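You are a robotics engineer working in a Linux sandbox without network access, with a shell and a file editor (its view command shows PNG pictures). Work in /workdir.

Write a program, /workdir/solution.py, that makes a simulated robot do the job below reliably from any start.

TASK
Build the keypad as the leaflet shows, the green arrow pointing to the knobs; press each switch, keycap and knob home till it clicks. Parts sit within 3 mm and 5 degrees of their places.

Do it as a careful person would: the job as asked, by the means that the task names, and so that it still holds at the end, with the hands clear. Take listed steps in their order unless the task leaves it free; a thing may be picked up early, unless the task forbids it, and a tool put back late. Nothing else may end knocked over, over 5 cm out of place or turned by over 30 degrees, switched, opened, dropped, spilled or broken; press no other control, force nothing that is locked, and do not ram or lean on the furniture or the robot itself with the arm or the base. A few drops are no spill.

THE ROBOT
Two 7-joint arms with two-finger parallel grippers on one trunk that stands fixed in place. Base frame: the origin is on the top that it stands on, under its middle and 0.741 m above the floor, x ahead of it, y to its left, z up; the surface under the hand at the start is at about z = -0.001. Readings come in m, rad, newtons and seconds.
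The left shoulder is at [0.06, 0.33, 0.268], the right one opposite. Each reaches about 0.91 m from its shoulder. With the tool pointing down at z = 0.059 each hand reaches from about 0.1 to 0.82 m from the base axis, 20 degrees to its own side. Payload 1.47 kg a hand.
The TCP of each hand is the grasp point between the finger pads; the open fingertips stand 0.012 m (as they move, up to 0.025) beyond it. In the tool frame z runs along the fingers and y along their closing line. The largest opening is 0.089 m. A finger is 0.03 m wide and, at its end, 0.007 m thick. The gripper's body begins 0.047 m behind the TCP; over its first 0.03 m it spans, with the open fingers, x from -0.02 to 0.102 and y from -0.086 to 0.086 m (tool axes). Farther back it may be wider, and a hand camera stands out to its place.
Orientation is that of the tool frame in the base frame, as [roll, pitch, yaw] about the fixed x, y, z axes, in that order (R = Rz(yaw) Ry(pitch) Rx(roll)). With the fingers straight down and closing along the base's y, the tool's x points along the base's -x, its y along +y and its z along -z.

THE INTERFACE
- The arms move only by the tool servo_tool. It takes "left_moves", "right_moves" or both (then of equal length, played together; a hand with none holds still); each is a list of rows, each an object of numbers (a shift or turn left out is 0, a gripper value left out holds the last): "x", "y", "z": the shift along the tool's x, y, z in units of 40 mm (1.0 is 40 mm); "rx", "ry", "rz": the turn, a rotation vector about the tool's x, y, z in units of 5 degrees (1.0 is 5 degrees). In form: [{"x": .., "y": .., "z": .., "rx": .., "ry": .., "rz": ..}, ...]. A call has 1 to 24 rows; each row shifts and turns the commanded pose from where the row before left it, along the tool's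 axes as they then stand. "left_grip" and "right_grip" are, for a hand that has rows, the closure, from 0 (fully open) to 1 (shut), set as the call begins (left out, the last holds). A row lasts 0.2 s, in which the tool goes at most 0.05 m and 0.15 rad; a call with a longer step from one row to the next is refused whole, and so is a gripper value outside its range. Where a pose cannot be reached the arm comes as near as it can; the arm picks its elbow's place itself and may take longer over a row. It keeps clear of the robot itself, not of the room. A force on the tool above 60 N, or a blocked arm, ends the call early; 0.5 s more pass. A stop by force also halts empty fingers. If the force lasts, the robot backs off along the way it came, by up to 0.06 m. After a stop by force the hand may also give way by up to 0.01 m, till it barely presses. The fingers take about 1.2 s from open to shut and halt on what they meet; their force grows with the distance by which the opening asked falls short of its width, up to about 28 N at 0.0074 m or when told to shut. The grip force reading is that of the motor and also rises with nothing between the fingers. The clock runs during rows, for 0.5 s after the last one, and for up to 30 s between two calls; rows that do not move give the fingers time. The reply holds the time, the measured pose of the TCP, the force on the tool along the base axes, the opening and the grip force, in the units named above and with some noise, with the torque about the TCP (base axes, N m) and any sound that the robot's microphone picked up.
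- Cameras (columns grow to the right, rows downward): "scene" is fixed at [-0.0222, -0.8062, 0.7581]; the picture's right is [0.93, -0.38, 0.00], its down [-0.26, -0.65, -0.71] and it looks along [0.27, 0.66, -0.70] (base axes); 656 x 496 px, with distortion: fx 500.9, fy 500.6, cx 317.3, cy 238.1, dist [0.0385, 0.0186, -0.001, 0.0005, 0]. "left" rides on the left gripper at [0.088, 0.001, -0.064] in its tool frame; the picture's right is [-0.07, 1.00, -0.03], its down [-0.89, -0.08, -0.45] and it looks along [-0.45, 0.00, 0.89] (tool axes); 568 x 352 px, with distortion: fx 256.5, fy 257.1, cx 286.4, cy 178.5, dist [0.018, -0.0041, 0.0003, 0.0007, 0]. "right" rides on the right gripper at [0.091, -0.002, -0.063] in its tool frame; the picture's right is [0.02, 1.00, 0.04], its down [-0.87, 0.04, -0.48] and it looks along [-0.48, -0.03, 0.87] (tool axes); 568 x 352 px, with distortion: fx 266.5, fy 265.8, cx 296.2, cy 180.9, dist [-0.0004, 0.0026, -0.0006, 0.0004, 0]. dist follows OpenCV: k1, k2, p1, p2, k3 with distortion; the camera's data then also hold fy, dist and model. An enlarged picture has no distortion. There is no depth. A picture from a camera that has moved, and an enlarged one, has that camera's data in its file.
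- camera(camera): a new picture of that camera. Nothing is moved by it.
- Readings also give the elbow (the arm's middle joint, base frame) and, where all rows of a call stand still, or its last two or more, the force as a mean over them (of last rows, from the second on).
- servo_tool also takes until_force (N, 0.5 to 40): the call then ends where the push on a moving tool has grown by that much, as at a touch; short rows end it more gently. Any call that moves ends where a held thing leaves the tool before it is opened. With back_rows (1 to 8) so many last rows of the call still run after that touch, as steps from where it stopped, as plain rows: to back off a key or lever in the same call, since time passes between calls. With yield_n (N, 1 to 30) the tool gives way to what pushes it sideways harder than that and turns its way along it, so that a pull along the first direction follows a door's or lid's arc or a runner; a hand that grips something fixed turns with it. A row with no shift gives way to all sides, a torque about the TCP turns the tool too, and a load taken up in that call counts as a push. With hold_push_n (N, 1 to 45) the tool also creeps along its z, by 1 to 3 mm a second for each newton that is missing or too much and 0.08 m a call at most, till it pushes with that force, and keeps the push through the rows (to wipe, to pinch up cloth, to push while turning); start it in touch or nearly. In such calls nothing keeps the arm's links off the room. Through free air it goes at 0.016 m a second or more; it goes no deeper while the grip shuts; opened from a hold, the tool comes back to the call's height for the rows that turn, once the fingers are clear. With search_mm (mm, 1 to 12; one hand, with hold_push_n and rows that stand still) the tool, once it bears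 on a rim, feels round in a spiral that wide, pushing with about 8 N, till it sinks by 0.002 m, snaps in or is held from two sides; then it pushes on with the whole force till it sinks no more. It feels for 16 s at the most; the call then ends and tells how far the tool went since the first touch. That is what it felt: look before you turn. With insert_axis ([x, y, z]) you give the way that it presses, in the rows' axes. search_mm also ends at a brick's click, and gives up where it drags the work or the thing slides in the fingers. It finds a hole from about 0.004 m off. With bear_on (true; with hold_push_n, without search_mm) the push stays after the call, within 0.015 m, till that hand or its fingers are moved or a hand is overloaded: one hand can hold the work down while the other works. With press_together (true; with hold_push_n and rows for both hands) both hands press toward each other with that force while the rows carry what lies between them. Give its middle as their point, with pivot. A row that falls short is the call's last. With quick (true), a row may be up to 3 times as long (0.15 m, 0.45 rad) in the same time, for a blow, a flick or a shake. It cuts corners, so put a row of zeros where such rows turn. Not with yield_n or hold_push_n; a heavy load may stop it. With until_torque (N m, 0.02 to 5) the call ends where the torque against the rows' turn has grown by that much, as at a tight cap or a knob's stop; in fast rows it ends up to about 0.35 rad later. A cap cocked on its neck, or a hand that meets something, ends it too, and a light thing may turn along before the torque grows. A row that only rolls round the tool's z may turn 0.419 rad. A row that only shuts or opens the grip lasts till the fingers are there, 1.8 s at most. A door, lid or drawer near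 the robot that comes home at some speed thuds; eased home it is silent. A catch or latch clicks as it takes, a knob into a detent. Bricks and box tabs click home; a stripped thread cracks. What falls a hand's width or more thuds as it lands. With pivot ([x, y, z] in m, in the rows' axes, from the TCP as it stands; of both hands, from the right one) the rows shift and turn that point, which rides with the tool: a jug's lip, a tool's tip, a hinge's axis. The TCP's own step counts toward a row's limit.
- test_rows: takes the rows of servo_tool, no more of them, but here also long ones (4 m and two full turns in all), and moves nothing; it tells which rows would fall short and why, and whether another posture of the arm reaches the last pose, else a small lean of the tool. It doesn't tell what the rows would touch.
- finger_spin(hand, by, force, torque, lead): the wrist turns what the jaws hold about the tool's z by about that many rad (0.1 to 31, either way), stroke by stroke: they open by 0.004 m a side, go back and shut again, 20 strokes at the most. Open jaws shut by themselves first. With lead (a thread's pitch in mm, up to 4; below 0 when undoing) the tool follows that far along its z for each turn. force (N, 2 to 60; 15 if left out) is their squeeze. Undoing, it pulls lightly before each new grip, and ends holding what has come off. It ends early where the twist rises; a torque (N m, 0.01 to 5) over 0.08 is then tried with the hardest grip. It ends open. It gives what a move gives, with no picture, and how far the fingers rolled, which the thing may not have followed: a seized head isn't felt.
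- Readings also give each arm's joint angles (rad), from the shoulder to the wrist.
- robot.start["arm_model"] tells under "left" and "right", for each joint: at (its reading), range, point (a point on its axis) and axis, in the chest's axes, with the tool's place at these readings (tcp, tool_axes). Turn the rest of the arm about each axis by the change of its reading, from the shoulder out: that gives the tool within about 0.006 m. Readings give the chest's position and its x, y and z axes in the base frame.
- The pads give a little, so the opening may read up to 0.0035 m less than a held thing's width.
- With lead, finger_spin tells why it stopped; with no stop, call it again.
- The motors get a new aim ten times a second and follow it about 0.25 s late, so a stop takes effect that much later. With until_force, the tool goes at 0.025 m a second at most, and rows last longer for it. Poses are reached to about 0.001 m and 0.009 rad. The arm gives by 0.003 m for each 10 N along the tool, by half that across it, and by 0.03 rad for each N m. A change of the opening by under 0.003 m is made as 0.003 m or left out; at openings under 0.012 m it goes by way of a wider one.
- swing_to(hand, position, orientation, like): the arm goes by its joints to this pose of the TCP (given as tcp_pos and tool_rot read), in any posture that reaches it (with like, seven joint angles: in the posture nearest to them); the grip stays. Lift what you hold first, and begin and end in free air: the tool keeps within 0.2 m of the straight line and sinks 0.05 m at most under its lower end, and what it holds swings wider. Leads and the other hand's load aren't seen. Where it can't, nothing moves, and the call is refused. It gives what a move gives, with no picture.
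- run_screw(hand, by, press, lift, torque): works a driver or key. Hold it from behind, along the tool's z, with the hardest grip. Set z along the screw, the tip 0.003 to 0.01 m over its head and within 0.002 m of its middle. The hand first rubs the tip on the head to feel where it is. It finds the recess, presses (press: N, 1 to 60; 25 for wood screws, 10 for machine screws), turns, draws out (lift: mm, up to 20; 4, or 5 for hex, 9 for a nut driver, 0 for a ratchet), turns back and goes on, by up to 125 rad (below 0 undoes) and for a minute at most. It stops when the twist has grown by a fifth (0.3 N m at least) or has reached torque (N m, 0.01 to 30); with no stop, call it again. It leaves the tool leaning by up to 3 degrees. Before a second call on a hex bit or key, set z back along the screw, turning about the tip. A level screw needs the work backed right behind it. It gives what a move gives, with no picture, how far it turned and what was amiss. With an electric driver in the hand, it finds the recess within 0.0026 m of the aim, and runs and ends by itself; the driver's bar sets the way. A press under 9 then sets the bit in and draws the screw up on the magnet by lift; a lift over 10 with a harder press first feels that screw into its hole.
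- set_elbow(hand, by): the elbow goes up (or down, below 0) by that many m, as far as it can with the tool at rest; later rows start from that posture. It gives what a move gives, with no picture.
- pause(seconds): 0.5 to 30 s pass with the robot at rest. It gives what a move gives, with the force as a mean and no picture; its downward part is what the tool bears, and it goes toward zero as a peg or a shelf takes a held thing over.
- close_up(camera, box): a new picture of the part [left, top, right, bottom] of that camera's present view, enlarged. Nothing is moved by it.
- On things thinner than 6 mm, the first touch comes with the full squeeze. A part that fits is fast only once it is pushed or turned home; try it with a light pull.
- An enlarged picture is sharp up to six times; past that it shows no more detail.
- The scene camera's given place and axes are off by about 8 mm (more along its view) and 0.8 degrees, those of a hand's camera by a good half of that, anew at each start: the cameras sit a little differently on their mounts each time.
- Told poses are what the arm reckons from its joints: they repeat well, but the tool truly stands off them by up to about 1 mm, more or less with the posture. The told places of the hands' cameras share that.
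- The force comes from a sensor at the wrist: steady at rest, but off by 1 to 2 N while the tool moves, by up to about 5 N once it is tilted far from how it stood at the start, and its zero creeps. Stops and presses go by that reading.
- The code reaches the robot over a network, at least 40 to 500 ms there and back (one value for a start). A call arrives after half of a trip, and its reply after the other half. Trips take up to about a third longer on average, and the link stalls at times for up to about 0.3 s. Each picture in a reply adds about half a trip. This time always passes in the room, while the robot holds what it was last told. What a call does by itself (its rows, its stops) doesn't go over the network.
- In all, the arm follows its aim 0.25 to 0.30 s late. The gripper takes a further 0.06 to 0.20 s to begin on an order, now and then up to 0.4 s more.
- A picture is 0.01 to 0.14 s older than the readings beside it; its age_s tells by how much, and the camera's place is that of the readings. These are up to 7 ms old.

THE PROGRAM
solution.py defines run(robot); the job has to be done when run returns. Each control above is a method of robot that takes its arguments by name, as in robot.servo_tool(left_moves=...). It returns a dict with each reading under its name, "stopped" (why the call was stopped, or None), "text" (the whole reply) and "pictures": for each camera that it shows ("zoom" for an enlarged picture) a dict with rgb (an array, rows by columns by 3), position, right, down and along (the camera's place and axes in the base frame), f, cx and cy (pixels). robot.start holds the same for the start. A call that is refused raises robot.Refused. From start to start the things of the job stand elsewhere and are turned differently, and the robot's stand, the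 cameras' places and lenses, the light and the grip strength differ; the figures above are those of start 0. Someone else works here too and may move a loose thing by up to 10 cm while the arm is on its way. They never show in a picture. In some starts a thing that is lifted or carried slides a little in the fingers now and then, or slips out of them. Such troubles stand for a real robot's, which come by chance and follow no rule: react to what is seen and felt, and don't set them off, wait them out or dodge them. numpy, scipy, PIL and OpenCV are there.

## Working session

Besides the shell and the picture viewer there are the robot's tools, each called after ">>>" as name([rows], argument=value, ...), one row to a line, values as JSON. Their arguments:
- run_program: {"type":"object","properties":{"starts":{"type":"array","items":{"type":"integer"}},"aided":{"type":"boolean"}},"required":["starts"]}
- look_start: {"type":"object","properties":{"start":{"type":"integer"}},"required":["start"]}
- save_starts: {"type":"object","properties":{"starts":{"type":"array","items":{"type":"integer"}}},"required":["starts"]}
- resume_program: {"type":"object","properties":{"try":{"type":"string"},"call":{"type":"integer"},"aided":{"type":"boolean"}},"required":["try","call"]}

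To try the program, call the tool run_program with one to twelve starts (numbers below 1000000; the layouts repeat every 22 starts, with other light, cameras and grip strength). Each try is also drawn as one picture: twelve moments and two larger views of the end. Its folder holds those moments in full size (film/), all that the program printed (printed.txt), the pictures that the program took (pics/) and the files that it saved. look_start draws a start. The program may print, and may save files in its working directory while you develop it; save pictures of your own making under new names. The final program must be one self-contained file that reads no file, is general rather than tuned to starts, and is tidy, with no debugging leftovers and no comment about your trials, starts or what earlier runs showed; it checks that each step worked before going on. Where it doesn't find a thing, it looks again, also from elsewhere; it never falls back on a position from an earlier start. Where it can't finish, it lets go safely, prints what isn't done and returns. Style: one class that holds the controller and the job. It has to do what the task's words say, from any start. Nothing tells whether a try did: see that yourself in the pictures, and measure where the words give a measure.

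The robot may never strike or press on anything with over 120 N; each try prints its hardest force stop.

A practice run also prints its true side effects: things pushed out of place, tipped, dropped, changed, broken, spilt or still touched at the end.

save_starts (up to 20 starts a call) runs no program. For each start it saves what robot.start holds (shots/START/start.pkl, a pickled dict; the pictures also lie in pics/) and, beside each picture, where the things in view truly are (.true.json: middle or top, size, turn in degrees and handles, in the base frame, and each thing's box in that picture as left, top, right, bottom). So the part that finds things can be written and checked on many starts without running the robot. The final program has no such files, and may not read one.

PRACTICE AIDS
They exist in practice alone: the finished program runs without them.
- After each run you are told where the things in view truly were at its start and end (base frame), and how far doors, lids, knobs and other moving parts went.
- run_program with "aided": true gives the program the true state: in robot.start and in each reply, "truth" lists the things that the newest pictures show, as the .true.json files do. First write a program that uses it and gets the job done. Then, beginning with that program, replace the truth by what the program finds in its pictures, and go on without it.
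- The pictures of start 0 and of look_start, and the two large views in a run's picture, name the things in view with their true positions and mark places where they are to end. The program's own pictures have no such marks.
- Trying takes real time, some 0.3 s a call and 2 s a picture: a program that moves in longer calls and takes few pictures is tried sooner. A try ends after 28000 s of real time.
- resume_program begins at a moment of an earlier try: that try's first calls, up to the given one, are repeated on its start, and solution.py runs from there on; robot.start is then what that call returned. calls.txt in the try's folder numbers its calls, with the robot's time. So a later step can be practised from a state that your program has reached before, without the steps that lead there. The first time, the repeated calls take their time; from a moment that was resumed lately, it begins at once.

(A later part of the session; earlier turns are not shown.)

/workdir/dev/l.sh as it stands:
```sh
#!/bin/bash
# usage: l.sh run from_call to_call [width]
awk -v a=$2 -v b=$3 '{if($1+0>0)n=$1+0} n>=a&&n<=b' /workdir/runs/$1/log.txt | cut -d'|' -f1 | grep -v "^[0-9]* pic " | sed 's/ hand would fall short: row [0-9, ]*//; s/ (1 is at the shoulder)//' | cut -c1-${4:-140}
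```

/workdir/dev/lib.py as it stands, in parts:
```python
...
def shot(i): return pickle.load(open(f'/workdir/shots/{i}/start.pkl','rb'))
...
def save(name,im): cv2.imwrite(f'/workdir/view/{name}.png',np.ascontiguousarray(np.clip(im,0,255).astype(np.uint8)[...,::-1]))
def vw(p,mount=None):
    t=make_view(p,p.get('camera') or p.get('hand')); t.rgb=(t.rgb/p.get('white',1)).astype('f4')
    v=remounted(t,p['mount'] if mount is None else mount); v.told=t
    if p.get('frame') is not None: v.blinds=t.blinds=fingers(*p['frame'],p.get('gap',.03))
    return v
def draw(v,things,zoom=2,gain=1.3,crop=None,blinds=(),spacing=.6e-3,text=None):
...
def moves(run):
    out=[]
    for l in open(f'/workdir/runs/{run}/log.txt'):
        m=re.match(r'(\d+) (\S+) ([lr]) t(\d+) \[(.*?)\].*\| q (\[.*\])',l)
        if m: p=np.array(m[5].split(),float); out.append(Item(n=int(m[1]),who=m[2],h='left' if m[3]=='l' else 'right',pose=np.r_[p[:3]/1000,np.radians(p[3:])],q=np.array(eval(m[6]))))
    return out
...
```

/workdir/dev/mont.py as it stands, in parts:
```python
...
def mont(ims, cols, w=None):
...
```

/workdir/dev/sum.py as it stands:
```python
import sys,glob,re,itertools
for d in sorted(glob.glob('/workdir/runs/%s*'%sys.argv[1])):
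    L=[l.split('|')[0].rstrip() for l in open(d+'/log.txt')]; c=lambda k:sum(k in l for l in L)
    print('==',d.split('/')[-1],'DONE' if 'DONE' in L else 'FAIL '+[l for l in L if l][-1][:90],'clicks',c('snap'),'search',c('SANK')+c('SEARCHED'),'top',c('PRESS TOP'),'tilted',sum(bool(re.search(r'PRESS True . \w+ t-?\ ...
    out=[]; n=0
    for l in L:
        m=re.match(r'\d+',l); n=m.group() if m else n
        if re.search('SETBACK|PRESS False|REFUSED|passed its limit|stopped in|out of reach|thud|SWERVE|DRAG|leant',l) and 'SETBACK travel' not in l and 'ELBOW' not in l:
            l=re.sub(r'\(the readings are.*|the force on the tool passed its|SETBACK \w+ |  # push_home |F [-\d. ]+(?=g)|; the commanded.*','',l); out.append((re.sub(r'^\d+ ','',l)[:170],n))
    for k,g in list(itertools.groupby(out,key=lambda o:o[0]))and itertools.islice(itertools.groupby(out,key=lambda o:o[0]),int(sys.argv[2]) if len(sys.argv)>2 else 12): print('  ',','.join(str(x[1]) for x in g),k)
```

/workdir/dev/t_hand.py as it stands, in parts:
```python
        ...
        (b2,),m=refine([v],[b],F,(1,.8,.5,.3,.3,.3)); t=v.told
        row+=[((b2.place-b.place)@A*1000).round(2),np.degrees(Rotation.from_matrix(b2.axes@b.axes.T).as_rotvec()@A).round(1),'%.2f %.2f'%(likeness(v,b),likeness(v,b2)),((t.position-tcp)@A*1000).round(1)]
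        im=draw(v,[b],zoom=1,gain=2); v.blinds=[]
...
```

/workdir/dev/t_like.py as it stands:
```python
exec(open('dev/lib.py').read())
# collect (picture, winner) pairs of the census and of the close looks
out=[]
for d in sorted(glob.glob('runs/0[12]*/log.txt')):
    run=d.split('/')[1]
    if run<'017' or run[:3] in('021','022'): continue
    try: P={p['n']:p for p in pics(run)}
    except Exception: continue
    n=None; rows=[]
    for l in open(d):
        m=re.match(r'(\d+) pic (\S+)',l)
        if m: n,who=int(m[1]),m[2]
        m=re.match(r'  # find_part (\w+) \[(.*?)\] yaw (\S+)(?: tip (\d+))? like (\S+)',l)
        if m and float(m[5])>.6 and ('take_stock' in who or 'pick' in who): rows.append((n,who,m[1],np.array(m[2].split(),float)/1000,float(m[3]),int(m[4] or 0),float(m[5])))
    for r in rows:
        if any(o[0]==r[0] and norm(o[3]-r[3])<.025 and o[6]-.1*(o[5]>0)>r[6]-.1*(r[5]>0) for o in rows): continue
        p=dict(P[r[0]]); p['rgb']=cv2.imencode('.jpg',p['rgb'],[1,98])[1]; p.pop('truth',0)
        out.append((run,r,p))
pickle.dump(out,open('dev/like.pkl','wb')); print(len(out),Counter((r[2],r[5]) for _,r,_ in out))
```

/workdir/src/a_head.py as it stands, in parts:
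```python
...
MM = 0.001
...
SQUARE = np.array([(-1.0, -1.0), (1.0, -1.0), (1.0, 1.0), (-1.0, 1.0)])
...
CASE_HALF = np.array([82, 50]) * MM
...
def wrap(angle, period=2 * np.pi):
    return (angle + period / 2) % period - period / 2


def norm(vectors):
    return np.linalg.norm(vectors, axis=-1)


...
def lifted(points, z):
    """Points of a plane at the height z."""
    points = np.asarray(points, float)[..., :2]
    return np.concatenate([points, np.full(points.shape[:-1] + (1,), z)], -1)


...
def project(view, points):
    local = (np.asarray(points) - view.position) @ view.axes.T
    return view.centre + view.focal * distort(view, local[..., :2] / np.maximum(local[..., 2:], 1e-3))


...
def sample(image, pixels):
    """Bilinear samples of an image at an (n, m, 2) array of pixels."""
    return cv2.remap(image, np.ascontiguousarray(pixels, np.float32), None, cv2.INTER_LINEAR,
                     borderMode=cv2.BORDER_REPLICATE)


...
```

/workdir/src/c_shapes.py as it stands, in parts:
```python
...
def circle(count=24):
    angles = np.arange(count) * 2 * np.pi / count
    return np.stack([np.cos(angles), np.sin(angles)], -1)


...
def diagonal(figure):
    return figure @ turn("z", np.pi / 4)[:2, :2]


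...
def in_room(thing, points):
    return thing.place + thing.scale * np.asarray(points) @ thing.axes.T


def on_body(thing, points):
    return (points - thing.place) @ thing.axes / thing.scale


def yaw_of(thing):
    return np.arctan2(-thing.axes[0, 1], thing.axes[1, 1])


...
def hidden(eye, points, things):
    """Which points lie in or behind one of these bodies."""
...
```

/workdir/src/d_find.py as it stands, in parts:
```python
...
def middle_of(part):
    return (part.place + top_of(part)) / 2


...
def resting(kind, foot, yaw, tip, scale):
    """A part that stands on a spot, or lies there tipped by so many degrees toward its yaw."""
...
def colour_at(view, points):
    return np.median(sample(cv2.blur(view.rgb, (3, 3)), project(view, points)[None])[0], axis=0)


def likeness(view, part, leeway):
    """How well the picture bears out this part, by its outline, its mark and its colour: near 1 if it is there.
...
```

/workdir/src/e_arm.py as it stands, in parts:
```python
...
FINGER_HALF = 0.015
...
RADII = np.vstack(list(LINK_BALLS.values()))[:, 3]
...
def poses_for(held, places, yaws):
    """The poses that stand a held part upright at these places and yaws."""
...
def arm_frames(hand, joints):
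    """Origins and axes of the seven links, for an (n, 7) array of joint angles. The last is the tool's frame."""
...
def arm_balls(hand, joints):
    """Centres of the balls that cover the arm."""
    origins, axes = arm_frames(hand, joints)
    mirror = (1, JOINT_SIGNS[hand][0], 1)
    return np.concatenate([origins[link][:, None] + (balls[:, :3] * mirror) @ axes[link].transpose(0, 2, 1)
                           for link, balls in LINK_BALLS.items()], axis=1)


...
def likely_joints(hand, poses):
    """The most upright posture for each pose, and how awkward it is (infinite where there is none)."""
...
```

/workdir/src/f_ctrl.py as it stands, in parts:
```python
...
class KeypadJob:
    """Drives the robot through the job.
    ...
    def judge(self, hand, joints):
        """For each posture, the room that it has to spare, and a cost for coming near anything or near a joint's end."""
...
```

>>> run_program(starts=[29,40,110,111,25,48,28,30,33,34,38,65])

```text
start 29: the program ran to its end; ended at 818 s after 620 calls; force stops 0; side effects: none; picture: runs/024_start29/film.png
truly, at the start (base frame, m): keypad case middle [0.136, 0.03, 0.013], turned -65.0 degrees; key switch middle [0.041, 0.16, 0.003], turned -33.0 degrees; black keycap middle [0.332, -0.323, 0.002], turned 3.0 degrees; key switch middle [0.096, 0.205, 0.003], turned 32.0 degrees; green keycap middle [0.328, -0.379, 0.002], turned 122.0 degrees; key switch middle [0.214, 0.094, 0.003], turned -80.0 degrees; purple keycap middle [0.339, -0.247, 0.002], turned 119.0 degrees; key switch middle [0.138, 0.369, 0.003], turned 121.0 degrees; yellow keycap middle [0.271, 0.045, 0.002], turned 69.0 degrees; key switch middle [0.328, 0.109, 0.003], turned -87.0 degrees; blue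 keycap middle [0.254, -0.042, 0.002], turned -165.0 degrees; key switch middle [0.363, 0.287, 0.003], turned 71.0 degrees; white keycap middle [0.278, -0.075, 0.002], turned 65.0 degrees; key switch middle [0.226, 0.381, 0.003], turned -45.0 degrees; red keycap middle [0.244, -0.101, 0.002], turned -76.0 degrees; brass knob middle [0.277, -0.158, 0.003], turned -17.0 degrees
truly, at the end (base frame, m): keypad case middle [0.136, 0.03, 0.013], turned -65.0 degrees; black keycap middle [0.135, 0.082, 0.031], turned 25.0 degrees; key switch middle [0.11, 0.028, 0.021], turned 25.0 degrees; green keycap middle [0.146, 0.059, 0.031], turned -65.0 degrees; purple keycap middle [0.157, 0.036, 0.031], turned 25.0 degrees; key switch middle [0.121, 0.005, 0.021], turned 25.0 degrees; yellow keycap middle [0.088, 0.075, 0.031], turned 25.0 degrees; key switch middle [0.157, 0.036, 0.021], turned -155.0 degrees; blue keycap middle [0.099, 0.051, 0.031], turned -155.0 degrees; key switch middle [0.146, 0.059, 0.021], turned 115.0 degrees; white keycap middle [0.11, 0.028, 0.031], turned 25.0 degrees; red keycap middle [0.121, 0.005, 0.031], turned -155.0 degrees; brass knob middle [0.179, -0.011, 0.029], turned -5.0 degrees; brass knob middle [0.138, -0.03, 0.029], turned -99.0 degrees; leaflet middle [0.521, -0.035, 0.132], turned -77.0 degrees
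The keypad is built.

start 40: the program ran to its end; ended at 723 s after 485 calls; force stops 0; side effects: none; picture: runs/024_start40/film.png
truly, at the start (base frame, m): keypad case middle [0.158, 0.055, 0.01], turned -28.0 degrees; key switch middle [0.183, 0.309, 0.0], turned 112.0 degrees; purple keycap middle [0.242, -0.269, -0.002], turned -68.0 degrees; key switch middle [0.122, 0.206, 0.0], turned -92.0 degrees; green keycap middle [0.357, -0.299, -0.002], turned -120.0 degrees; key switch middle [0.389, 0.152, 0.0], turned -124.0 degrees; blue keycap middle [0.447, -0.135, -0.002], turned -116.0 degrees; key switch middle [0.381, 0.286, 0.0], turned -94.0 degrees; yellow keycap middle [0.361, -0.181, -0.002], turned 160.0 degrees; red keycap middle [0.422, -0.279, -0.002], turned 4.0 degrees; white keycap middle [0.408, -0.042, -0.002], turned 105.0 degrees; key switch middle [0.28, 0.158, 0.0], turned -64.0 degrees; black keycap middle [0.285, -0.112, -0.002], turned -128.0 degrees; brass knob middle [0.373, 0.077, 0.0], turned -7.0 degrees; brass knob middle [0.369, -0.056, 0.0], turned 29.0 degrees; leaflet middle [0.574, 0.147, 0.123], turned -101.0 degrees
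truly, at the end (base frame, m): keypad case middle [0.16, 0.054, 0.01], turned -29.0 degrees; key switch middle [0.141, 0.038, 0.018], turned 153.0 degrees; purple keycap middle [0.129, 0.096, 0.028], turned -29.0 degrees; green keycap middle [0.151, 0.083, 0.028], turned -28.0 degrees; blue keycap middle [0.174, 0.071, 0.028], turned -29.0 degrees; key switch middle [0.174, 0.071, 0.018], turned -118.0 degrees; yellow keycap middle [0.096, 0.062, 0.028], turned 152.0 degrees; red keycap middle [0.119, 0.05, 0.028], turned -28.0 degrees; key switch middle [0.163, 0.025, 0.018], turned -29.0 degrees; white keycap middle [0.141, 0.038, 0.028], turned 62.0 degrees; black keycap middle [0.163, 0.025, 0.028], turned -119.0 degrees; brass knob middle [0.197, 0.007, 0.025], turned -22.0 degrees; brass knob middle [0.219, 0.047, 0.025], turned 32.0 degrees; leaflet middle [0.574, 0.147, 0.123], turned -101.0 degrees
The keypad is built.

start 110: the program ran to its end; ended at 332 s after 252 calls; force stops 0; side effects: none; picture: runs/024_start110/film.png
truly, at the start (base frame, m): keypad case middle [0.093, -0.158, 0.017], turned -72.0 degrees; key switch middle [0.289, -0.05, 0.008], turned 49.0 degrees; purple keycap middle [0.362, -0.185, 0.006], turned -117.0 degrees; key switch middle [0.422, 0.284, 0.008], turned -129.0 degrees; green keycap middle [0.416, -0.093, 0.006], turned -91.0 degrees; key switch middle [0.427, 0.137, 0.008], turned -163.0 degrees; blue keycap middle [0.233, -0.375, 0.006], turned -27.0 degrees; key switch middle [0.335, -0.026, 0.008], turned 14.0 degrees; yellow keycap middle [0.297, -0.107, 0.006], turned -147.0 degrees; key switch middle [0.416, -0.049, 0.008], turned 111.0 degrees; red keycap middle [0.295,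 -0.489, 0.006], turned 137.0 degrees; key switch middle [0.471, 0.214, 0.008], turned 114.0 degrees; white keycap middle [0.308, -0.152, 0.006], turned 24.0 degrees; key switch middle [0.175, 0.046, 0.008], turned 46.0 degrees; black keycap middle [0.449, -0.343, 0.006], turned -163.0 degrees; brass knob middle [0.374, -0.347, 0.008], turned -63.0 degrees
truly, at the end (base frame, m): keypad case middle [0.093, -0.158, 0.017], turned -72.0 degrees; key switch middle [0.289, -0.05, 0.008], turned 49.0 degrees; purple keycap middle [0.362, -0.185, 0.006], turned -117.0 degrees; key switch middle [0.422, 0.284, 0.008], turned -129.0 degrees; green keycap middle [0.416, -0.093, 0.006], turned -91.0 degrees; key switch middle [0.289, -0.228, 0.007], turned 120.0 degrees; blue keycap middle [0.233, -0.375, 0.006], turned -27.0 degrees; key switch middle [0.335, -0.026, 0.008], turned 14.0 degrees; yellow keycap middle [0.297, -0.107, 0.006], turned -147.0 degrees; key switch middle [0.416, -0.049, 0.008], turned 111.0 degrees; red keycap middle [0.295, -0.489, 0.006], turned 137.0 degrees; key switch middle [0.471, 0.214, 0.008], turned 114.0 degrees; white keycap middle [0.308, -0.152, 0.006], turned 24.0 degrees; key switch middle [0.175, 0.046, 0.008], turned 46.0 degrees; black keycap middle [0.449, -0.343, 0.006], turned -163.0 degrees; brass knob middle [0.374, -0.347, 0.008], turned -63.0 degrees
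Stopped: there is no room to put the switch down. Not fitted: switch in seat 1, switch in seat 2, switch in seat 3, switch in seat 4, switch in seat 5, switch in seat 6, switch in seat 7, purple in seat 1, green in seat 2, blue in seat 3, yellow in seat 4, red in seat 5, white in seat 6, black in seat 7, knob in seat 8, knob in seat 9.

start 111: the program ran to its end; ended at 763 s after 540 calls; force stops 1, the hardest at 60 N; side effects: none; picture: runs/024_start111/film.png
truly, at the start (base frame, m): keypad case middle [0.219, 0.15, 0.009], turned -104.0 degrees; key switch middle [0.335, 0.132, -0.001], turned -3.0 degrees; purple keycap middle [0.37, -0.002, -0.002], turned -34.0 degrees; key switch middle [0.433, 0.214, -0.001], turned 137.0 degrees; green keycap middle [0.205, 0.022, -0.002], turned -2.0 degrees; key switch middle [0.499, 0.332, -0.001], turned -55.0 degrees; black keycap middle [0.396, -0.194, -0.002], turned -4.0 degrees; key switch middle [0.253, 0.337, -0.001], turned -89.0 degrees; yellow keycap middle [0.295, -0.002, -0.002], turned 130.0 degrees; key switch middle [0.307, 0.235, -0.001], turned 10.0 degrees; white keycap middle [0.529, -0.193, -0.002], turned 174.0 degrees; key switch middle [0.39, 0.219, -0.001], turned -112.0 degrees; red keycap middle [0.375, -0.123, -0.002], turned 175.0 degrees; key switch middle [0.36, 0.052, -0.001], turned -78.0 degrees; blue keycap middle [0.174, -0.185, -0.002], turned 142.0 degrees; brass knob middle [0.27, -0.107, -0.001], turned -160.0 degrees
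truly, at the end (base frame, m): keypad case middle [0.221, 0.154, 0.009], turned -105.0 degrees; key switch middle [0.247, 0.17, 0.017], turned 76.0 degrees; purple keycap middle [0.254, 0.195, 0.027], turned -14.0 degrees; key switch middle [0.207, 0.194, 0.017], turned 166.0 degrees; green keycap middle [0.247, 0.17, 0.027], turned -105.0 degrees; key switch middle [0.194, 0.145, 0.017], turned -105.0 degrees; black keycap middle [0.241, 0.145, 0.027], turned -15.0 degrees; key switch middle [0.241, 0.145, 0.017], turned -105.0 degrees; yellow keycap middle [0.213, 0.219, 0.027], turned 166.0 degrees; key switch middle [0.2, 0.169, 0.017], turned 75.0 degrees; white keycap middle [0.207, 0.194, 0.027], turned 166.0 degrees; key switch middle [0.254, 0.195, 0.017], turned -105.0 degrees; red keycap middle [0.2, 0.169, 0.027], turned 165.0 degrees; key switch middle [0.213, 0.219, 0.017], turned -104.0 degrees; blue keycap middle [0.194, 0.145, 0.027], turned 165.0 degrees; brass knob middle [0.184, 0.107, 0.025], turned -149.0 degrees
The keypad is built.

start 25: the program ran to its end; ended at 890 s after 524 calls; force stops 0; side effects: none; picture: runs/024_start25/film.png
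truly, at the start (base frame, m): keypad case middle [0.196, 0.063, 0.016], turned 81.0 degrees; key switch middle [0.203, 0.178, 0.007], turned -134.0 degrees; black keycap middle [0.306, -0.063, 0.005], turned 150.0 degrees; key switch middle [0.195, 0.313, 0.007], turned -6.0 degrees; green keycap middle [0.428, 0.08, 0.005], turned -122.0 degrees; key switch middle [0.367, 0.124, 0.007], turned 101.0 degrees; purple keycap middle [0.159, -0.146, 0.005], turned -99.0 degrees; key switch middle [0.444, 0.404, 0.007], turned 7.0 degrees; yellow keycap middle [0.386, -0.148, 0.005], turned 3.0 degrees; key switch middle [0.414, 0.145, 0.007], turned 155.0 degrees; blue keycap middle [0.363, 0.032, 0.005], turned -9.0 degrees; key switch middle [0.408, 0.437, 0.007], turned -140.0 degrees; white keycap middle [0.287, 0.129, 0.005], turned -92.0 degrees; key switch middle [0.287, 0.035, 0.007], turned -91.0 degrees; red keycap middle [0.327, 0.23, 0.005], turned -147.0 degrees; brass knob middle [0.325, -0.26, 0.007], turned -50.0 degrees
truly, at the end (base frame, m): keypad case middle [0.124, 0.0, 0.016], turned 85.0 degrees; black keycap middle [0.099, -0.045, 0.034], turned 175.0 degrees; key switch middle [0.149, 0.015, 0.024], turned 85.0 degrees; green keycap middle [0.101, -0.02, 0.034], turned 85.0 degrees; key switch middle [0.145, -0.036, 0.024], turned -5.0 degrees; purple keycap middle [0.103, 0.006, 0.034], turned -94.0 degrees; key switch middle [0.099, -0.045, 0.024], turned -95.0 degrees; yellow keycap middle [0.143, -0.061, 0.034], turned -5.0 degrees; key switch middle [0.147, -0.011, 0.024], turned 176.0 degrees; blue keycap middle [0.145, -0.036, 0.034], turned -5.0 degrees; key switch middle [0.143, -0.061, 0.024], turned -95.0 degrees; white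 keycap middle [0.147, -0.011, 0.034], turned -95.0 degrees; key switch middle [0.103, 0.006, 0.024], turned -94.0 degrees; red keycap middle [0.149, 0.015, 0.034], turned 175.0 degrees; brass knob middle [0.152, 0.053, 0.032], turned -51.0 degrees; brass knob middle [0.108, 0.057, 0.032], turned 53.0 degrees
The keypad is built.

start 48: the program ran to its end; ended at 836 s after 569 calls; force stops 0; side effects: none; picture: runs/024_start48/film.png
truly, at the start (base frame, m): keypad case middle [0.36, -0.145, 0.012], turned -67.0 degrees; key switch middle [0.368, 0.041, 0.003], turned 162.0 degrees; blue keycap middle [0.398, -0.367, 0.001], turned 62.0 degrees; key switch middle [0.183, 0.268, 0.003], turned 176.0 degrees; green keycap middle [0.202, -0.098, 0.001], turned -167.0 degrees; key switch middle [0.412, 0.002, 0.003], turned -74.0 degrees; purple keycap middle [0.518, -0.372, 0.001], turned 156.0 degrees; key switch middle [0.431, 0.052, 0.003], turned -64.0 degrees; yellow keycap middle [0.3, -0.323, 0.001], turned 97.0 degrees; key switch middle [0.342, -0.022, 0.003], turned -69.0 degrees; red keycap middle [0.386, -0.292, 0.001], turned -100.0 degrees; key switch middle [0.226, 0.115, 0.003], turned -137.0 degrees; white keycap middle [0.313, 0.016, 0.001], turned 15.0 degrees; black keycap middle [0.492, -0.275, 0.001], turned 107.0 degrees; brass knob middle [0.261, -0.214, 0.003], turned -90.0 degrees; brass knob middle [0.192, -0.04, 0.003], turned 101.0 degrees
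truly, at the end (base frame, m): keypad case middle [0.436, -0.15, 0.012], turned -64.0 degrees; key switch middle [0.446, -0.121, 0.02], turned 116.0 degrees; blue keycap middle [0.435, -0.099, 0.03], turned 26.0 degrees; key switch middle [0.411, -0.152, 0.02], turned 115.0 degrees; green keycap middle [0.446, -0.121, 0.03], turned -64.0 degrees; key switch middle [0.457, -0.144, 0.02], turned -64.0 degrees; purple keycap middle [0.457, -0.144, 0.03], turned 115.0 degrees; key switch middle [0.422, -0.175, 0.02], turned 26.0 degrees; yellow keycap middle [0.389, -0.106, 0.03], turned 25.0 degrees; key switch middle [0.435, -0.099, 0.02], turned -64.0 degrees; red keycap middle [0.4, -0.129, 0.03], turned -65.0 degrees; key switch middle [0.389, -0.106, 0.02], turned -155.0 degrees; white keycap middle [0.411, -0.152, 0.03], turned 26.0 degrees; key switch middle [0.4, -0.129, 0.02], turned -65.0 degrees; black keycap middle [0.422, -0.175, 0.03], turned 116.0 degrees; brass knob middle [0.438, -0.209, 0.028], turned -87.0 degrees
The keypad is built.

start 28: the program ran to its end; ended at 659 s after 512 calls; force stops 0; side effects: none; picture: runs/024_start28/film.png
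truly, at the start (base frame, m): keypad case middle [0.339, 0.11, 0.017], turned -92.0 degrees; key switch middle [0.383, 0.492, 0.007], turned 50.0 degrees; black keycap middle [0.25, -0.041, 0.006], turned 94.0 degrees; key switch middle [0.161, 0.019, 0.007], turned 39.0 degrees; green keycap middle [0.312, -0.088, 0.006], turned 18.0 degrees; key switch middle [0.128, 0.149, 0.007], turned 91.0 degrees; white keycap middle [0.263, -0.215, 0.006], turned 2.0 degrees; key switch middle [0.38, 0.337, 0.007], turned 171.0 degrees; yellow keycap middle [0.207, 0.016, 0.006], turned -162.0 degrees; key switch middle [0.331, 0.28, 0.007], turned 120.0 degrees; purple keycap middle [0.446, -0.168, 0.006], turned 95.0 degrees; key switch middle [0.379, 0.28, 0.007], turned -133.0 degrees; blue keycap middle [0.185, -0.112, 0.006], turned 35.0 degrees; key switch middle [0.367, 0.426, 0.007], turned -47.0 degrees; red keycap middle [0.31, 0.231, 0.006], turned 80.0 degrees; brass knob middle [0.431, -0.24, 0.007], turned -103.0 degrees
truly, at the end (base frame, m): keypad case middle [0.339, 0.11, 0.017], turned -92.0 degrees; key switch middle [0.36, 0.106, 0.025], turned -2.0 degrees; black keycap middle [0.362, 0.157, 0.035], turned 88.0 degrees; green keycap middle [0.361, 0.131, 0.035], turned -92.0 degrees; white keycap middle [0.36, 0.106, 0.035], turned -2.0 degrees; key switch middle [0.315, 0.094, 0.025], turned 179.0 degrees; key switch middle [0.316, 0.145, 0.025], turned 178.0 degrees; purple keycap middle [0.316, 0.145, 0.035], turned 88.0 degrees; key switch middle [0.315, 0.12, 0.025], turned 178.0 degrees; blue keycap middle [0.315, 0.12, 0.035], turned -2.0 degrees; key switch middle [0.362, 0.157, 0.025], turned -92.0 degrees; red keycap middle [0.315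, 0.094, 0.035], turned 88.0 degrees; brass knob middle [0.314, 0.055, 0.033], turned -88.0 degrees; brass knob middle [0.359, 0.054, 0.033], turned 58.0 degrees; leaflet middle [0.539, 0.151, 0.14], turned -83.0 degrees
The keypad is built.

start 30: the program ran to its end; ended at 776 s after 487 calls; force stops 0; side effects: none; picture: runs/024_start30/film.png
truly, at the start (base frame, m): keypad case middle [0.321, -0.002, 0.014], turned 72.0 degrees; key switch middle [0.455, 0.31, 0.005], turned -76.0 degrees; purple keycap middle [0.198, -0.088, 0.004], turned 7.0 degrees; key switch middle [0.216, 0.132, 0.005], turned -35.0 degrees; green keycap middle [0.269, 0.221, 0.004], turned 65.0 degrees; key switch middle [0.182, 0.264, 0.005], turned -76.0 degrees; red keycap middle [0.364, -0.299, 0.004], turned -133.0 degrees; key switch middle [0.381, -0.137, 0.005], turned -54.0 degrees; yellow keycap middle [0.43, 0.028, 0.004], turned -61.0 degrees; key switch middle [0.391, 0.455, 0.005], turned 4.0 degrees; black keycap middle [0.306, -0.199, 0.004], turned -45.0 degrees; key switch middle [0.315, 0.144, 0.005], turned -109.0 degrees; blue keycap middle [0.465, -0.231, 0.004], turned -58.0 degrees; key switch middle [0.258, 0.161, 0.005], turned -125.0 degrees; white keycap middle [0.382, 0.129, 0.004], turned 17.0 degrees; brass knob middle [0.224, -0.191, 0.005], turned 56.0 degrees
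truly, at the end (base frame, m): keypad case middle [0.322, -0.001, 0.014], turned 72.0 degrees; key switch middle [0.34, -0.017, 0.022], turned -108.0 degrees; purple keycap middle [0.289, -0.038, 0.031], turned 72.0 degrees; green keycap middle [0.296, -0.015, 0.031], turned 72.0 degrees; key switch middle [0.348, 0.007, 0.022], turned -17.0 degrees; red keycap middle [0.303, 0.008, 0.031], turned -107.0 degrees; key switch middle [0.289, -0.038, 0.022], turned -18.0 degrees; yellow keycap middle [0.326, -0.063, 0.031], turned -108.0 degrees; key switch middle [0.333, -0.04, 0.022], turned -18.0 degrees; black keycap middle [0.333, -0.04, 0.031], turned -18.0 degrees; key switch middle [0.296, -0.015, 0.022], turned -17.0 degrees; blue keycap middle [0.34, -0.017, 0.031], turned -18.0 degrees; key switch middle [0.326, -0.063, 0.022], turned -108.0 degrees; white keycap middle [0.348, 0.007, 0.031], turned -18.0 degrees; brass knob middle [0.318, 0.054, 0.029], turned 51.0 degrees; brass knob middle [0.359, 0.042, 0.029], turned 144.0 degrees
The keypad is built.

start 33: the program ran to its end; ended at 734 s after 523 calls; force stops 0; side effects: none; picture: runs/024_start33/film.png
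truly, at the start (base frame, m): keypad case middle [0.215, -0.036, 0.009], turned -169.0 degrees; key switch middle [0.173, 0.116, -0.001], turned 35.0 degrees; blue keycap middle [0.434, -0.379, -0.002], turned -118.0 degrees; key switch middle [0.127, 0.145, -0.001], turned -127.0 degrees; green keycap middle [0.409, 0.083, -0.002], turned 106.0 degrees; key switch middle [0.226, 0.311, -0.001], turned 24.0 degrees; purple keycap middle [0.311, -0.256, -0.002], turned -165.0 degrees; key switch middle [0.333, -0.071, -0.001], turned -129.0 degrees; yellow keycap middle [0.425, -0.153, -0.002], turned -68.0 degrees; key switch middle [0.416, -0.044, -0.001], turned -168.0 degrees; red keycap middle [0.326, 0.026, -0.002], turned -179.0 degrees; key switch middle [0.174, 0.033, -0.001], turned -64.0 degrees; white keycap middle [0.398, 0.017, -0.002], turned 53.0 degrees; key switch middle [0.279, 0.364, -0.001], turned -7.0 degrees; black keycap middle [0.513, -0.188, -0.002], turned -152.0 degrees; brass knob middle [0.23, -0.295, -0.001], turned 117.0 degrees
truly, at the end (base frame, m): keypad case middle [0.216, -0.036, 0.009], turned -168.0 degrees; blue keycap middle [0.266, -0.047, 0.027], turned -168.0 degrees; key switch middle [0.217, -0.057, 0.017], turned -168.0 degrees; green keycap middle [0.242, -0.052, 0.027], turned -169.0 degrees; key switch middle [0.221, -0.012, 0.017], turned 102.0 degrees; purple keycap middle [0.217, -0.057, 0.027], turned -168.0 degrees; key switch middle [0.242, -0.052, 0.017], turned -168.0 degrees; yellow keycap middle [0.269, -0.002, 0.027], turned -79.0 degrees; key switch middle [0.266, -0.047, 0.017], turned -79.0 degrees; red keycap middle [0.245, -0.007, 0.027], turned -169.0 degrees; white keycap middle [0.221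, -0.012, 0.027], turned 11.0 degrees; key switch middle [0.196, -0.017, 0.017], turned 12.0 degrees; black keycap middle [0.196, -0.017, 0.027], turned -169.0 degrees; brass knob middle [0.159, -0.024, 0.024], turned 56.0 degrees; brass knob middle [0.168, -0.067, 0.024], turned 99.0 degrees; leaflet middle [0.617, 0.018, 0.127], turned -78.0 degrees
The keypad is built.

start 34: the program ran to its end; ended at 809 s after 631 calls; force stops 0; side effects: none; picture: runs/024_start34/film.png
truly, at the start (base frame, m): keypad case middle [0.299, -0.094, 0.01], turned -93.0 degrees; key switch middle [0.248, 0.299, 0.0], turned -13.0 degrees; red keycap middle [0.33, -0.243, -0.001], turned 122.0 degrees; key switch middle [0.351, 0.113, 0.0], turned -6.0 degrees; green keycap middle [0.169, -0.238, -0.001], turned 12.0 degrees; key switch middle [0.41, -0.039, 0.0], turned -146.0 degrees; white keycap middle [0.212, -0.032, -0.001], turned 147.0 degrees; key switch middle [0.133, -0.031, 0.0], turned 147.0 degrees; yellow keycap middle [0.393, -0.118, -0.001], turned 108.0 degrees; key switch middle [0.403, 0.341, 0.0], turned -176.0 degrees; purple keycap middle [0.123, -0.144, -0.001], turned -176.0 degrees; key switch middle [0.276, 0.017, 0.0], turned 165.0 degrees; blue keycap middle [0.251, -0.396, -0.001], turned -76.0 degrees; key switch middle [0.213, 0.224, 0.0], turned 150.0 degrees; black keycap middle [0.329, 0.029, -0.001], turned -8.0 degrees; brass knob middle [0.072, -0.22, 0.0], turned -139.0 degrees
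truly, at the end (base frame, m): keypad case middle [0.301, -0.095, 0.01], turned -94.0 degrees; key switch middle [0.278, -0.084, 0.018], turned -94.0 degrees; key switch middle [0.324, -0.075, 0.018], turned -94.0 degrees; green keycap middle [0.324, -0.075, 0.028], turned -94.0 degrees; key switch middle [0.276, -0.11, 0.018], turned 176.0 degrees; white keycap middle [0.322, -0.1, 0.028], turned 176.0 degrees; yellow keycap middle [0.281, -0.033, 0.028], turned 176.0 degrees; key switch middle [0.326, -0.049, 0.018], turned 176.0 degrees; purple keycap middle [0.279, -0.059, 0.028], turned 176.0 degrees; blue keycap middle [0.278, -0.084, 0.028], turned -4.0 degrees; black keycap middle [0.276, -0.11, 0.028], turned -3.0 degrees; brass knob middle [0.273, -0.149, 0.026], turned 165.0 degrees; brass knob middle [0.319, -0.152, 0.026], turned 56.0 degrees; leaflet middle [0.567, -0.012, 0.119], turned -109.0 degrees
The keypad is built.

start 38: the program ran to its end; ended at 755 s after 539 calls; force stops 0; side effects: none; picture: runs/024_start38/film.png
truly, at the start (base frame, m): keypad case middle [0.295, 0.119, 0.008], turned 179.0 degrees; key switch middle [0.306, 0.405, -0.001], turned -67.0 degrees; black keycap middle [0.128, -0.113, -0.003], turned 98.0 degrees; key switch middle [0.474, 0.236, -0.001], turned -70.0 degrees; green keycap middle [0.323, 0.031, -0.003], turned -92.0 degrees; key switch middle [0.457, 0.168, -0.001], turned -15.0 degrees; purple keycap middle [0.265, -0.075, -0.003], turned 104.0 degrees; key switch middle [0.245, 0.258, -0.001], turned -4.0 degrees; yellow keycap middle [0.221, -0.074, -0.003], turned 152.0 degrees; key switch middle [0.386, 0.011, -0.001], turned -115.0 degrees; blue keycap middle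 [0.251, -0.301, -0.003], turned 123.0 degrees; key switch middle [0.373, -0.06, -0.001], turned 160.0 degrees; white keycap middle [0.201, -0.377, -0.003], turned 123.0 degrees; key switch middle [0.384, 0.478, -0.001], turned 18.0 degrees; red keycap middle [0.288, 0.269, -0.003], turned -90.0 degrees; brass knob middle [0.388, -0.112, -0.001], turned 177.0 degrees
truly, at the end (base frame, m): keypad case middle [0.297, 0.12, 0.008], turned -179.0 degrees; key switch middle [0.281, 0.143, 0.016], turned -89.0 degrees; black keycap middle [0.344, 0.1, 0.026], turned 90.0 degrees; key switch middle [0.344, 0.1, 0.016], turned -89.0 degrees; green keycap middle [0.319, 0.1, 0.026], turned -179.0 degrees; key switch middle [0.306, 0.143, 0.016], turned 1.0 degrees; purple keycap middle [0.294, 0.099, 0.026], turned 91.0 degrees; yellow keycap middle [0.356, 0.144, 0.026], turned -179.0 degrees; key switch middle [0.319, 0.1, 0.016], turned -89.0 degrees; blue keycap middle [0.331, 0.144, 0.026], turned 89.0 degrees; key switch middle [0.294, 0.099, 0.016], turned -179.0 degrees; white keycap middle [0.306, 0.143, 0.026], turned 91.0 degrees; key switch middle [0.356, 0.144, 0.016], turned 1.0 degrees; red keycap middle [0.281, 0.143, 0.026], turned -89.0 degrees; brass knob middle [0.244, 0.098, 0.024], turned 173.0 degrees; brass knob middle [0.243, 0.143, 0.024], turned 107.0 degrees
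The keypad is built.

start 65: the program ran to its end; ended at 756 s after 585 calls; force stops 0; side effects: none; picture: runs/024_start65/film.png
truly, at the start (base frame, m): keypad case middle [0.353, 0.036, 0.008], turned 18.0 degrees; key switch middle [0.188, 0.223, -0.001], turned 20.0 degrees; purple keycap middle [0.302, -0.081, -0.003], turned -95.0 degrees; key switch middle [0.255, -0.027, -0.001], turned 97.0 degrees; green keycap middle [0.38, -0.236, -0.003], turned 10.0 degrees; key switch middle [0.262, -0.093, -0.001], turned 143.0 degrees; black keycap middle [0.484, -0.062, -0.003], turned -92.0 degrees; key switch middle [0.451, 0.201, -0.001], turned -19.0 degrees; yellow keycap middle [0.401, -0.133, -0.003], turned -8.0 degrees; key switch middle [0.387, 0.23, -0.001], turned -77.0 degrees; white keycap middle [0.212, -0.038, -0.003], turned -60.0 degrees; key switch middle [0.415, 0.17, -0.001], turned 77.0 degrees; red keycap middle [0.364, -0.097, -0.003], turned 157.0 degrees; key switch middle [0.458, 0.301, -0.001], turned -110.0 degrees; blue keycap middle [0.525, -0.254, -0.003], turned 113.0 degrees; brass knob middle [0.423, -0.217, -0.001], turned 176.0 degrees
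truly, at the end (base frame, m): keypad case middle [0.352, 0.035, 0.008], turned 19.0 degrees; key switch middle [0.373, 0.019, 0.015], turned 109.0 degrees; purple keycap middle [0.302, 0.04, 0.025], turned -161.0 degrees; key switch middle [0.302, 0.04, 0.015], turned 109.0 degrees; green keycap middle [0.325, 0.048, 0.025], turned 19.0 degrees; key switch middle [0.325, 0.048, 0.015], turned 109.0 degrees; black keycap middle [0.348, 0.055, 0.025], turned -71.0 degrees; key switch middle [0.35, 0.011, 0.015], turned -71.0 degrees; yellow keycap middle [0.305, -0.004, 0.025], turned 19.0 degrees; key switch middle [0.348, 0.055, 0.015], turned -71.0 degrees; white keycap middle [0.327, 0.003, 0.025], turned 109.0 degrees; key switch middle [0.305, -0.004, 0.015], turned 19.0 degrees; red keycap middle [0.35, 0.011, 0.025], turned -161.0 degrees; key switch middle [0.327, 0.003, 0.015], turned -71.0 degrees; blue keycap middle [0.373, 0.019, 0.025], turned -162.0 degrees; brass knob middle [0.394, 0.071, 0.023], turned 169.0 degrees
The keypad is built.
```

```bash
cd /workdir && python dev/sum.py 024 12; dev/l.sh 024_start110 0 252 170 | grep -E "CAL|SETBACK|fit_mount|STEP|PUTDOWN|FAILED|test" | head -50
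```

```text
== 024_start110 FAIL GAVE UP clicks 0 search 0 top 0 tilted 0 unreach 2 thud 0
   52   # move SWERVE right 55 0.26 -0.01 -1.3 2.38 -0.02 0.77 -2.08 0.47 -0.2 -1.5 2.38 -0.28 0.79 -1.89
   134 insert/travel l t208 [95.9 -105.1 73.4 -72.6 -0.1] g0.0 stopped in row 13 (left hand): the held thing left the tool
   134 a part slipped out of the left hand
   245,245,245,245,245,245,245,245,245,245,245,245,245,245,245,245 there is no room to put the switch down
== 024_start111 DONE clicks 16 search 3 top 6 tilted 1 unreach 2 thud 0
   32 touch_plate/feel l t53 [210.1 117.3 14.3 75.8 0.0] g0.0 stopped in row 16 (left hand):  limit at 60 N 
== 024_start25 DONE clicks 16 search 4 top 0 tilted 4 unreach 1 thud 0
   325 the green did not go in
== 024_start28 DONE clicks 16 search 1 top 4 tilted 0 unreach 0 thud 0
   129 the switch could not be taken where it was seen
   393 the red could not be taken where it was seen
== 024_start29 DONE clicks 16 search 1 top 7 tilted 4 unreach 6 thud 0
   140   # move SWERVE left 41 -0.46 -0.76 -0.2 2.31 -0.14 1.58 -0.87 -0.27 -0.8 -0.32 2.31 -0.23 1.6 -0.76
   292 the switch did not go in
== 024_start30 DONE clicks 16 search 4 top 2 tilted 0 unreach 1 thud 0
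== 024_start33 DONE clicks 16 search 2 top 2 tilted 1 unreach 0 thud 0
== 024_start34 DONE clicks 16 search 0 top 9 tilted 3 unreach 5 thud 0
   569 pick/feel l t734 [75.5 -223.5 7.1 140.1 -19.9] g30.0 left hand out of reach, approached as far as the arm can: row 18 (row 18: the arm would meet the robot's body; short 
   569 the left hand was short of its aim
== 024_start38 DONE clicks 16 search 1 top 6 tilted 2 unreach 0 thud 0
   459 the red could not be taken where it was seen
== 024_start40 DONE clicks 16 search 0 top 1 tilted 4 unreach 6 thud 0
== 024_start48 DONE clicks 16 search 4 top 4 tilted 0 unreach 2 thud 0
   26 the right hand did not touch the plate
== 024_start65 DONE clicks 16 search 4 top 7 tilted 0 unreach 0 thud 0
   96 the switch could not be taken where it was seen
4 test survey/travel every row is in reach
CAL right
  # travel FAILED right 79.9 -94.6 120.0 -133.2 0.0
  # fit_mount [-1.9 2.6 -0.4 -3.3 -0.0 7.9] plate [92.1 -157.2 24.2] yaw -72.6 s 0.9445 dis 0.24 n 5
  # fit_mount [-1.9 1.4 1.4 -3.3 -0.0 7.9] plate [92.1 -157.2 22.0] yaw -72.6 s 0.9445 dis 0.24 n 5
CAL left
  # fit_mount [-0.3 7.4 6.9 -6.7 -4.4 1.6] plate [92.6 -157.8 25.2] yaw -72.3 s 0.9501 dis 0.24 n 6
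  # fit_mount [-1.9 1.5 0.9 -3.3 -0.0 7.9] plate [92.1 -157.4 22.0] yaw -72.6 s 0.9473 dis 0.26 n 5
  # fit_mount [-0.1 5.5 9.9 -6.7 -4.3 1.5] plate [92.6 -157.8 22.1] yaw -72.3 s 0.9473 dis 0.26 n 6
STEP 0 switch n 64 cpu 15
SETBACK move a part slipped out of the left hand
STEP 0 switch n 134 cpu 55
237 test fetch/travel left(row 2: the arm would meet the other arm; short by 0.017 m and 0.035 rad; another posture of the arm reaches the last pose)
238 test fetch/travel left(row 2: the arm would meet the other arm; short by 0.02 m and 0.07 rad; another posture of the arm reaches the last pose)
239 test fetch/travel left(row 2: the arm would meet the other arm; short by 0.027 m and 0.122 rad; another posture of the arm reaches the last pose)
  # travel FAILED left 289.6 -227.2 7.2 -150.3 -25.0
PUTDOWN left
SETBACK put_down there is no room to put the switch down
STEP 0 switch n 245 cpu 111
PUTDOWN left
SETBACK put_down there is no room to put the switch down
STEP 0 switch n 245 cpu 111
PUTDOWN left
SETBACK put_down there is no room to put the switch down
STEP 0 switch n 245 cpu 111
PUTDOWN left
SETBACK put_down there is no room to put the switch down
STEP 0 switch n 245 cpu 111
PUTDOWN left
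SETBACK put_down there is no room to put the switch down
STEP 0 switch n 245 cpu 111
PUTDOWN left
SETBACK put_down there is no room to put the switch down
STEP 0 switch n 245 cpu 111
PUTDOWN left
SETBACK put_down there is no room to put the switch down
STEP 0 switch n 245 cpu 111
PUTDOWN left
SETBACK put_down there is no room to put the switch down
STEP 0 switch n 245 cpu 111
PUTDOWN left
SETBACK put_down there is no room to put the switch down
STEP 0 switch n 245 cpu 111
PUTDOWN left
SETBACK put_down there is no room to put the switch down
STEP 0 switch n 245 cpu 111
PUTDOWN left
SETBACK put_down there is no room to put the switch down
STEP 0 switch n 245 cpu 111
PUTDOWN left
```

```bash
cd /workdir && cat >> dev/lib.py <<'E'
def setq(j,h,q):
    o,a=arm_frames(h,q); j.readings.update({h+'_joint angles':q,h+'_tcp_pos':o[6][0],h+'_tool_rot':Rotation.from_matrix(a[6][0]).as_euler('xyz')})
def state(run,n):
    r=Item(start=shot(0),Refused=KeyError); j=KeypadJob(r); vars(j).update(pickle.load(open(f'/workdir/runs/{run}/state_{n}.pkl','rb')))
    for m in moves(run):
        if m.n<=n: setq(j,m.h,m.q)
    j.in_reach=lambda *a:True
    return j
def P(p): return np.r_[p[:3]*1000,np.degrees(wrap(p[3:]))].round().astype(int).tolist()
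E
dev/l.sh 024_start110 232 245 150 | head -20; cat > /tmp/v.py <<'E'
exec(open('dev/lib.py').read())
j=state('024_start110',245); hand='left'; held=j.held[hand]; self=j
spots = lifted(self.bare_spots[-300:], self.table); print(len(self.bare_spots))
free = (abs(on_body(self.case, spots)[:, :2]) > CASE_HALF + 0.04).any(1)
for part in self.parts: free &= norm(spots - part.place) > 0.042
turns = np.tile(np.arange(4) * np.pi / 2, len(spots))
poses = poses_for(held, np.repeat(spots, 4, 0), yaw_of(self.case) + turns)
poses[:, 2] = np.maximum(poses[:, 2], self.table + FINGER_HALF * abs(np.sin(poses[:, 4])))
print(free.sum(),P(poses[0]),j.table); q,a=likely_joints(hand,poses); sp,c=j.judge(hand,q); print(np.isfinite(a).sum(),np.percentile(sp[np.isfinite(a)],[0,50,100])*1000)
b=arm_balls(hand,q[np.isfinite(a)]); print(((b[...,2]-j.table-.018-RADII)*1000).max(0))
E
python /tmp/v.py
```

```text
  # find_part switch [285.4 -229.7 8.1] yaw 29.7 tip 103 like 0.64
  # find_part switch [296.4 -223.3 5.3] yaw -150.3 tip 78 like 0.83
  # seek_parts PARTS missing {}
236 travel/park r t305 [562.5 -194.6 328.8 -44.8 0.3] F 0.4 0.2 -0.1 g0.0 
237 test fetch/travel left(row 2: the arm would meet the other arm; short by 0.017 m and 0.035 rad; another posture of the arm reaches the last pose)
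238 test fetch/travel left(row 2: the arm would meet the other arm; short by 0.02 m and 0.07 rad; another posture of the arm reaches the last pose)
239 test fetch/travel left(row 2: the arm would meet the other arm; short by 0.027 m and 0.122 rad; another posture of the arm reaches the last pose)
  # travel FAILED left 289.6 -227.2 7.2 -150.3 -25.0
241 fetch/travel l t308 [290.2 -226.9 74.2 -150.2 -14.1] F 0.5 0.2 -0.1 g20.8 
  # find_part switch [288.1 -227.7 -0.7] yaw 26.5 like 0.03
  # find_part switch [285.2 -229.6 8.1] yaw 29.9 tip 103 like 0.88
  # find_part switch [296.3 -223.3 5.3] yaw -150.2 tip 78 like 0.88
  # find_part switch [284.6 -229.9 12.6] yaw 29.5 tip 139 like 0.64
243 pick/feel l t312 [289.4 -227.7 4.7 -150.2 -13.8] F 0.4 0.5 0.1 g20.8 
244 pick/set_opening l t314 [289.2 -227.6 5.7 -150.1 -13.8] F 0.4 0.4 0.1 g14.8 
245 pick/rise l t315 [289.4 -227.0 74.7 -150.2 -13.8] F 0.3 0.3 -0.1 g14.8 
PUTDOWN left
SETBACK put_down there is no room to put the switch down
STEP 0 switch n 245 cpu 111
PUTDOWN left
93
92 [378, -139, 13, -72, 66] -0.0006845832603280255
270 [-105.184  -14.45    -3.074]
[193.685 261.163 295.808 375.172 426.123 449.014 397.342 342.359 280.21  215.226 132.221 125.29   59.214  37.67    7.54   -0.074  -0.074   4.816   4.816  79.839 102.675  -4.891  -4.891 -19.038
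 -19.038]
```

```bash
cd /workdir && python dev/t_like.py >/dev/null && cat > /tmp/w.py <<'E'
exec(open('dev/lib.py').read())
D=pickle.load(open('dev/like.pkl','rb')); R=[]
def shades(view,part):
    skin=np.vstack([lifted(diagonal(SQUARE)*r/2**.5,z) for r,z in((3.5,-.2),(7.1,3),(7.1,5),(7.1,10.5),(4.5,13.2))])*MM
    pts=in_room(part,skin); shown=~hidden(view.position,pts,[part,*view.blinds])
    lum=sample(cv2.blur(view.rgb,(3,3)),project(view,pts)[None])[0].mean(1)/colour_at(view,middle_of(part)+lifted(circle()*.019,0)).mean()
    low=skin[:,2]<7*MM
    return lum[shown&low],lum[shown&~low]
for run,(n,who,kind,pl,yaw,tip,like),p in D:
    if kind!='switch' or not tip: continue
    p=dict(p,rgb=cv2.imdecode(p['rgb'],1)); v=vw(p)
    b=resting(kind,np.zeros(3),np.radians(yaw),tip,p['scale']); b.place=pl
    lo,hi=shades(v,b); m=np.r_[lo>.45,hi<.45].mean()
    R.append(draw(v,[],zoom=.6) if 0 else draw(v,[b],zoom=.6,crop=150,spacing=.0016,text='%d %.2f m%.2f'%(tip,likeness(v,b,.3),m))); cv2.putText(R[-1],'%.2f %.2f'%(np.median(lo) if len(lo) else -1,np.median(hi) if len(hi) else -1),(3,145),0,.45,(0,255,255),1)
save('a',mont(R[:40],10,150))
E
python /tmp/w.py
```

```text
(no output)
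```

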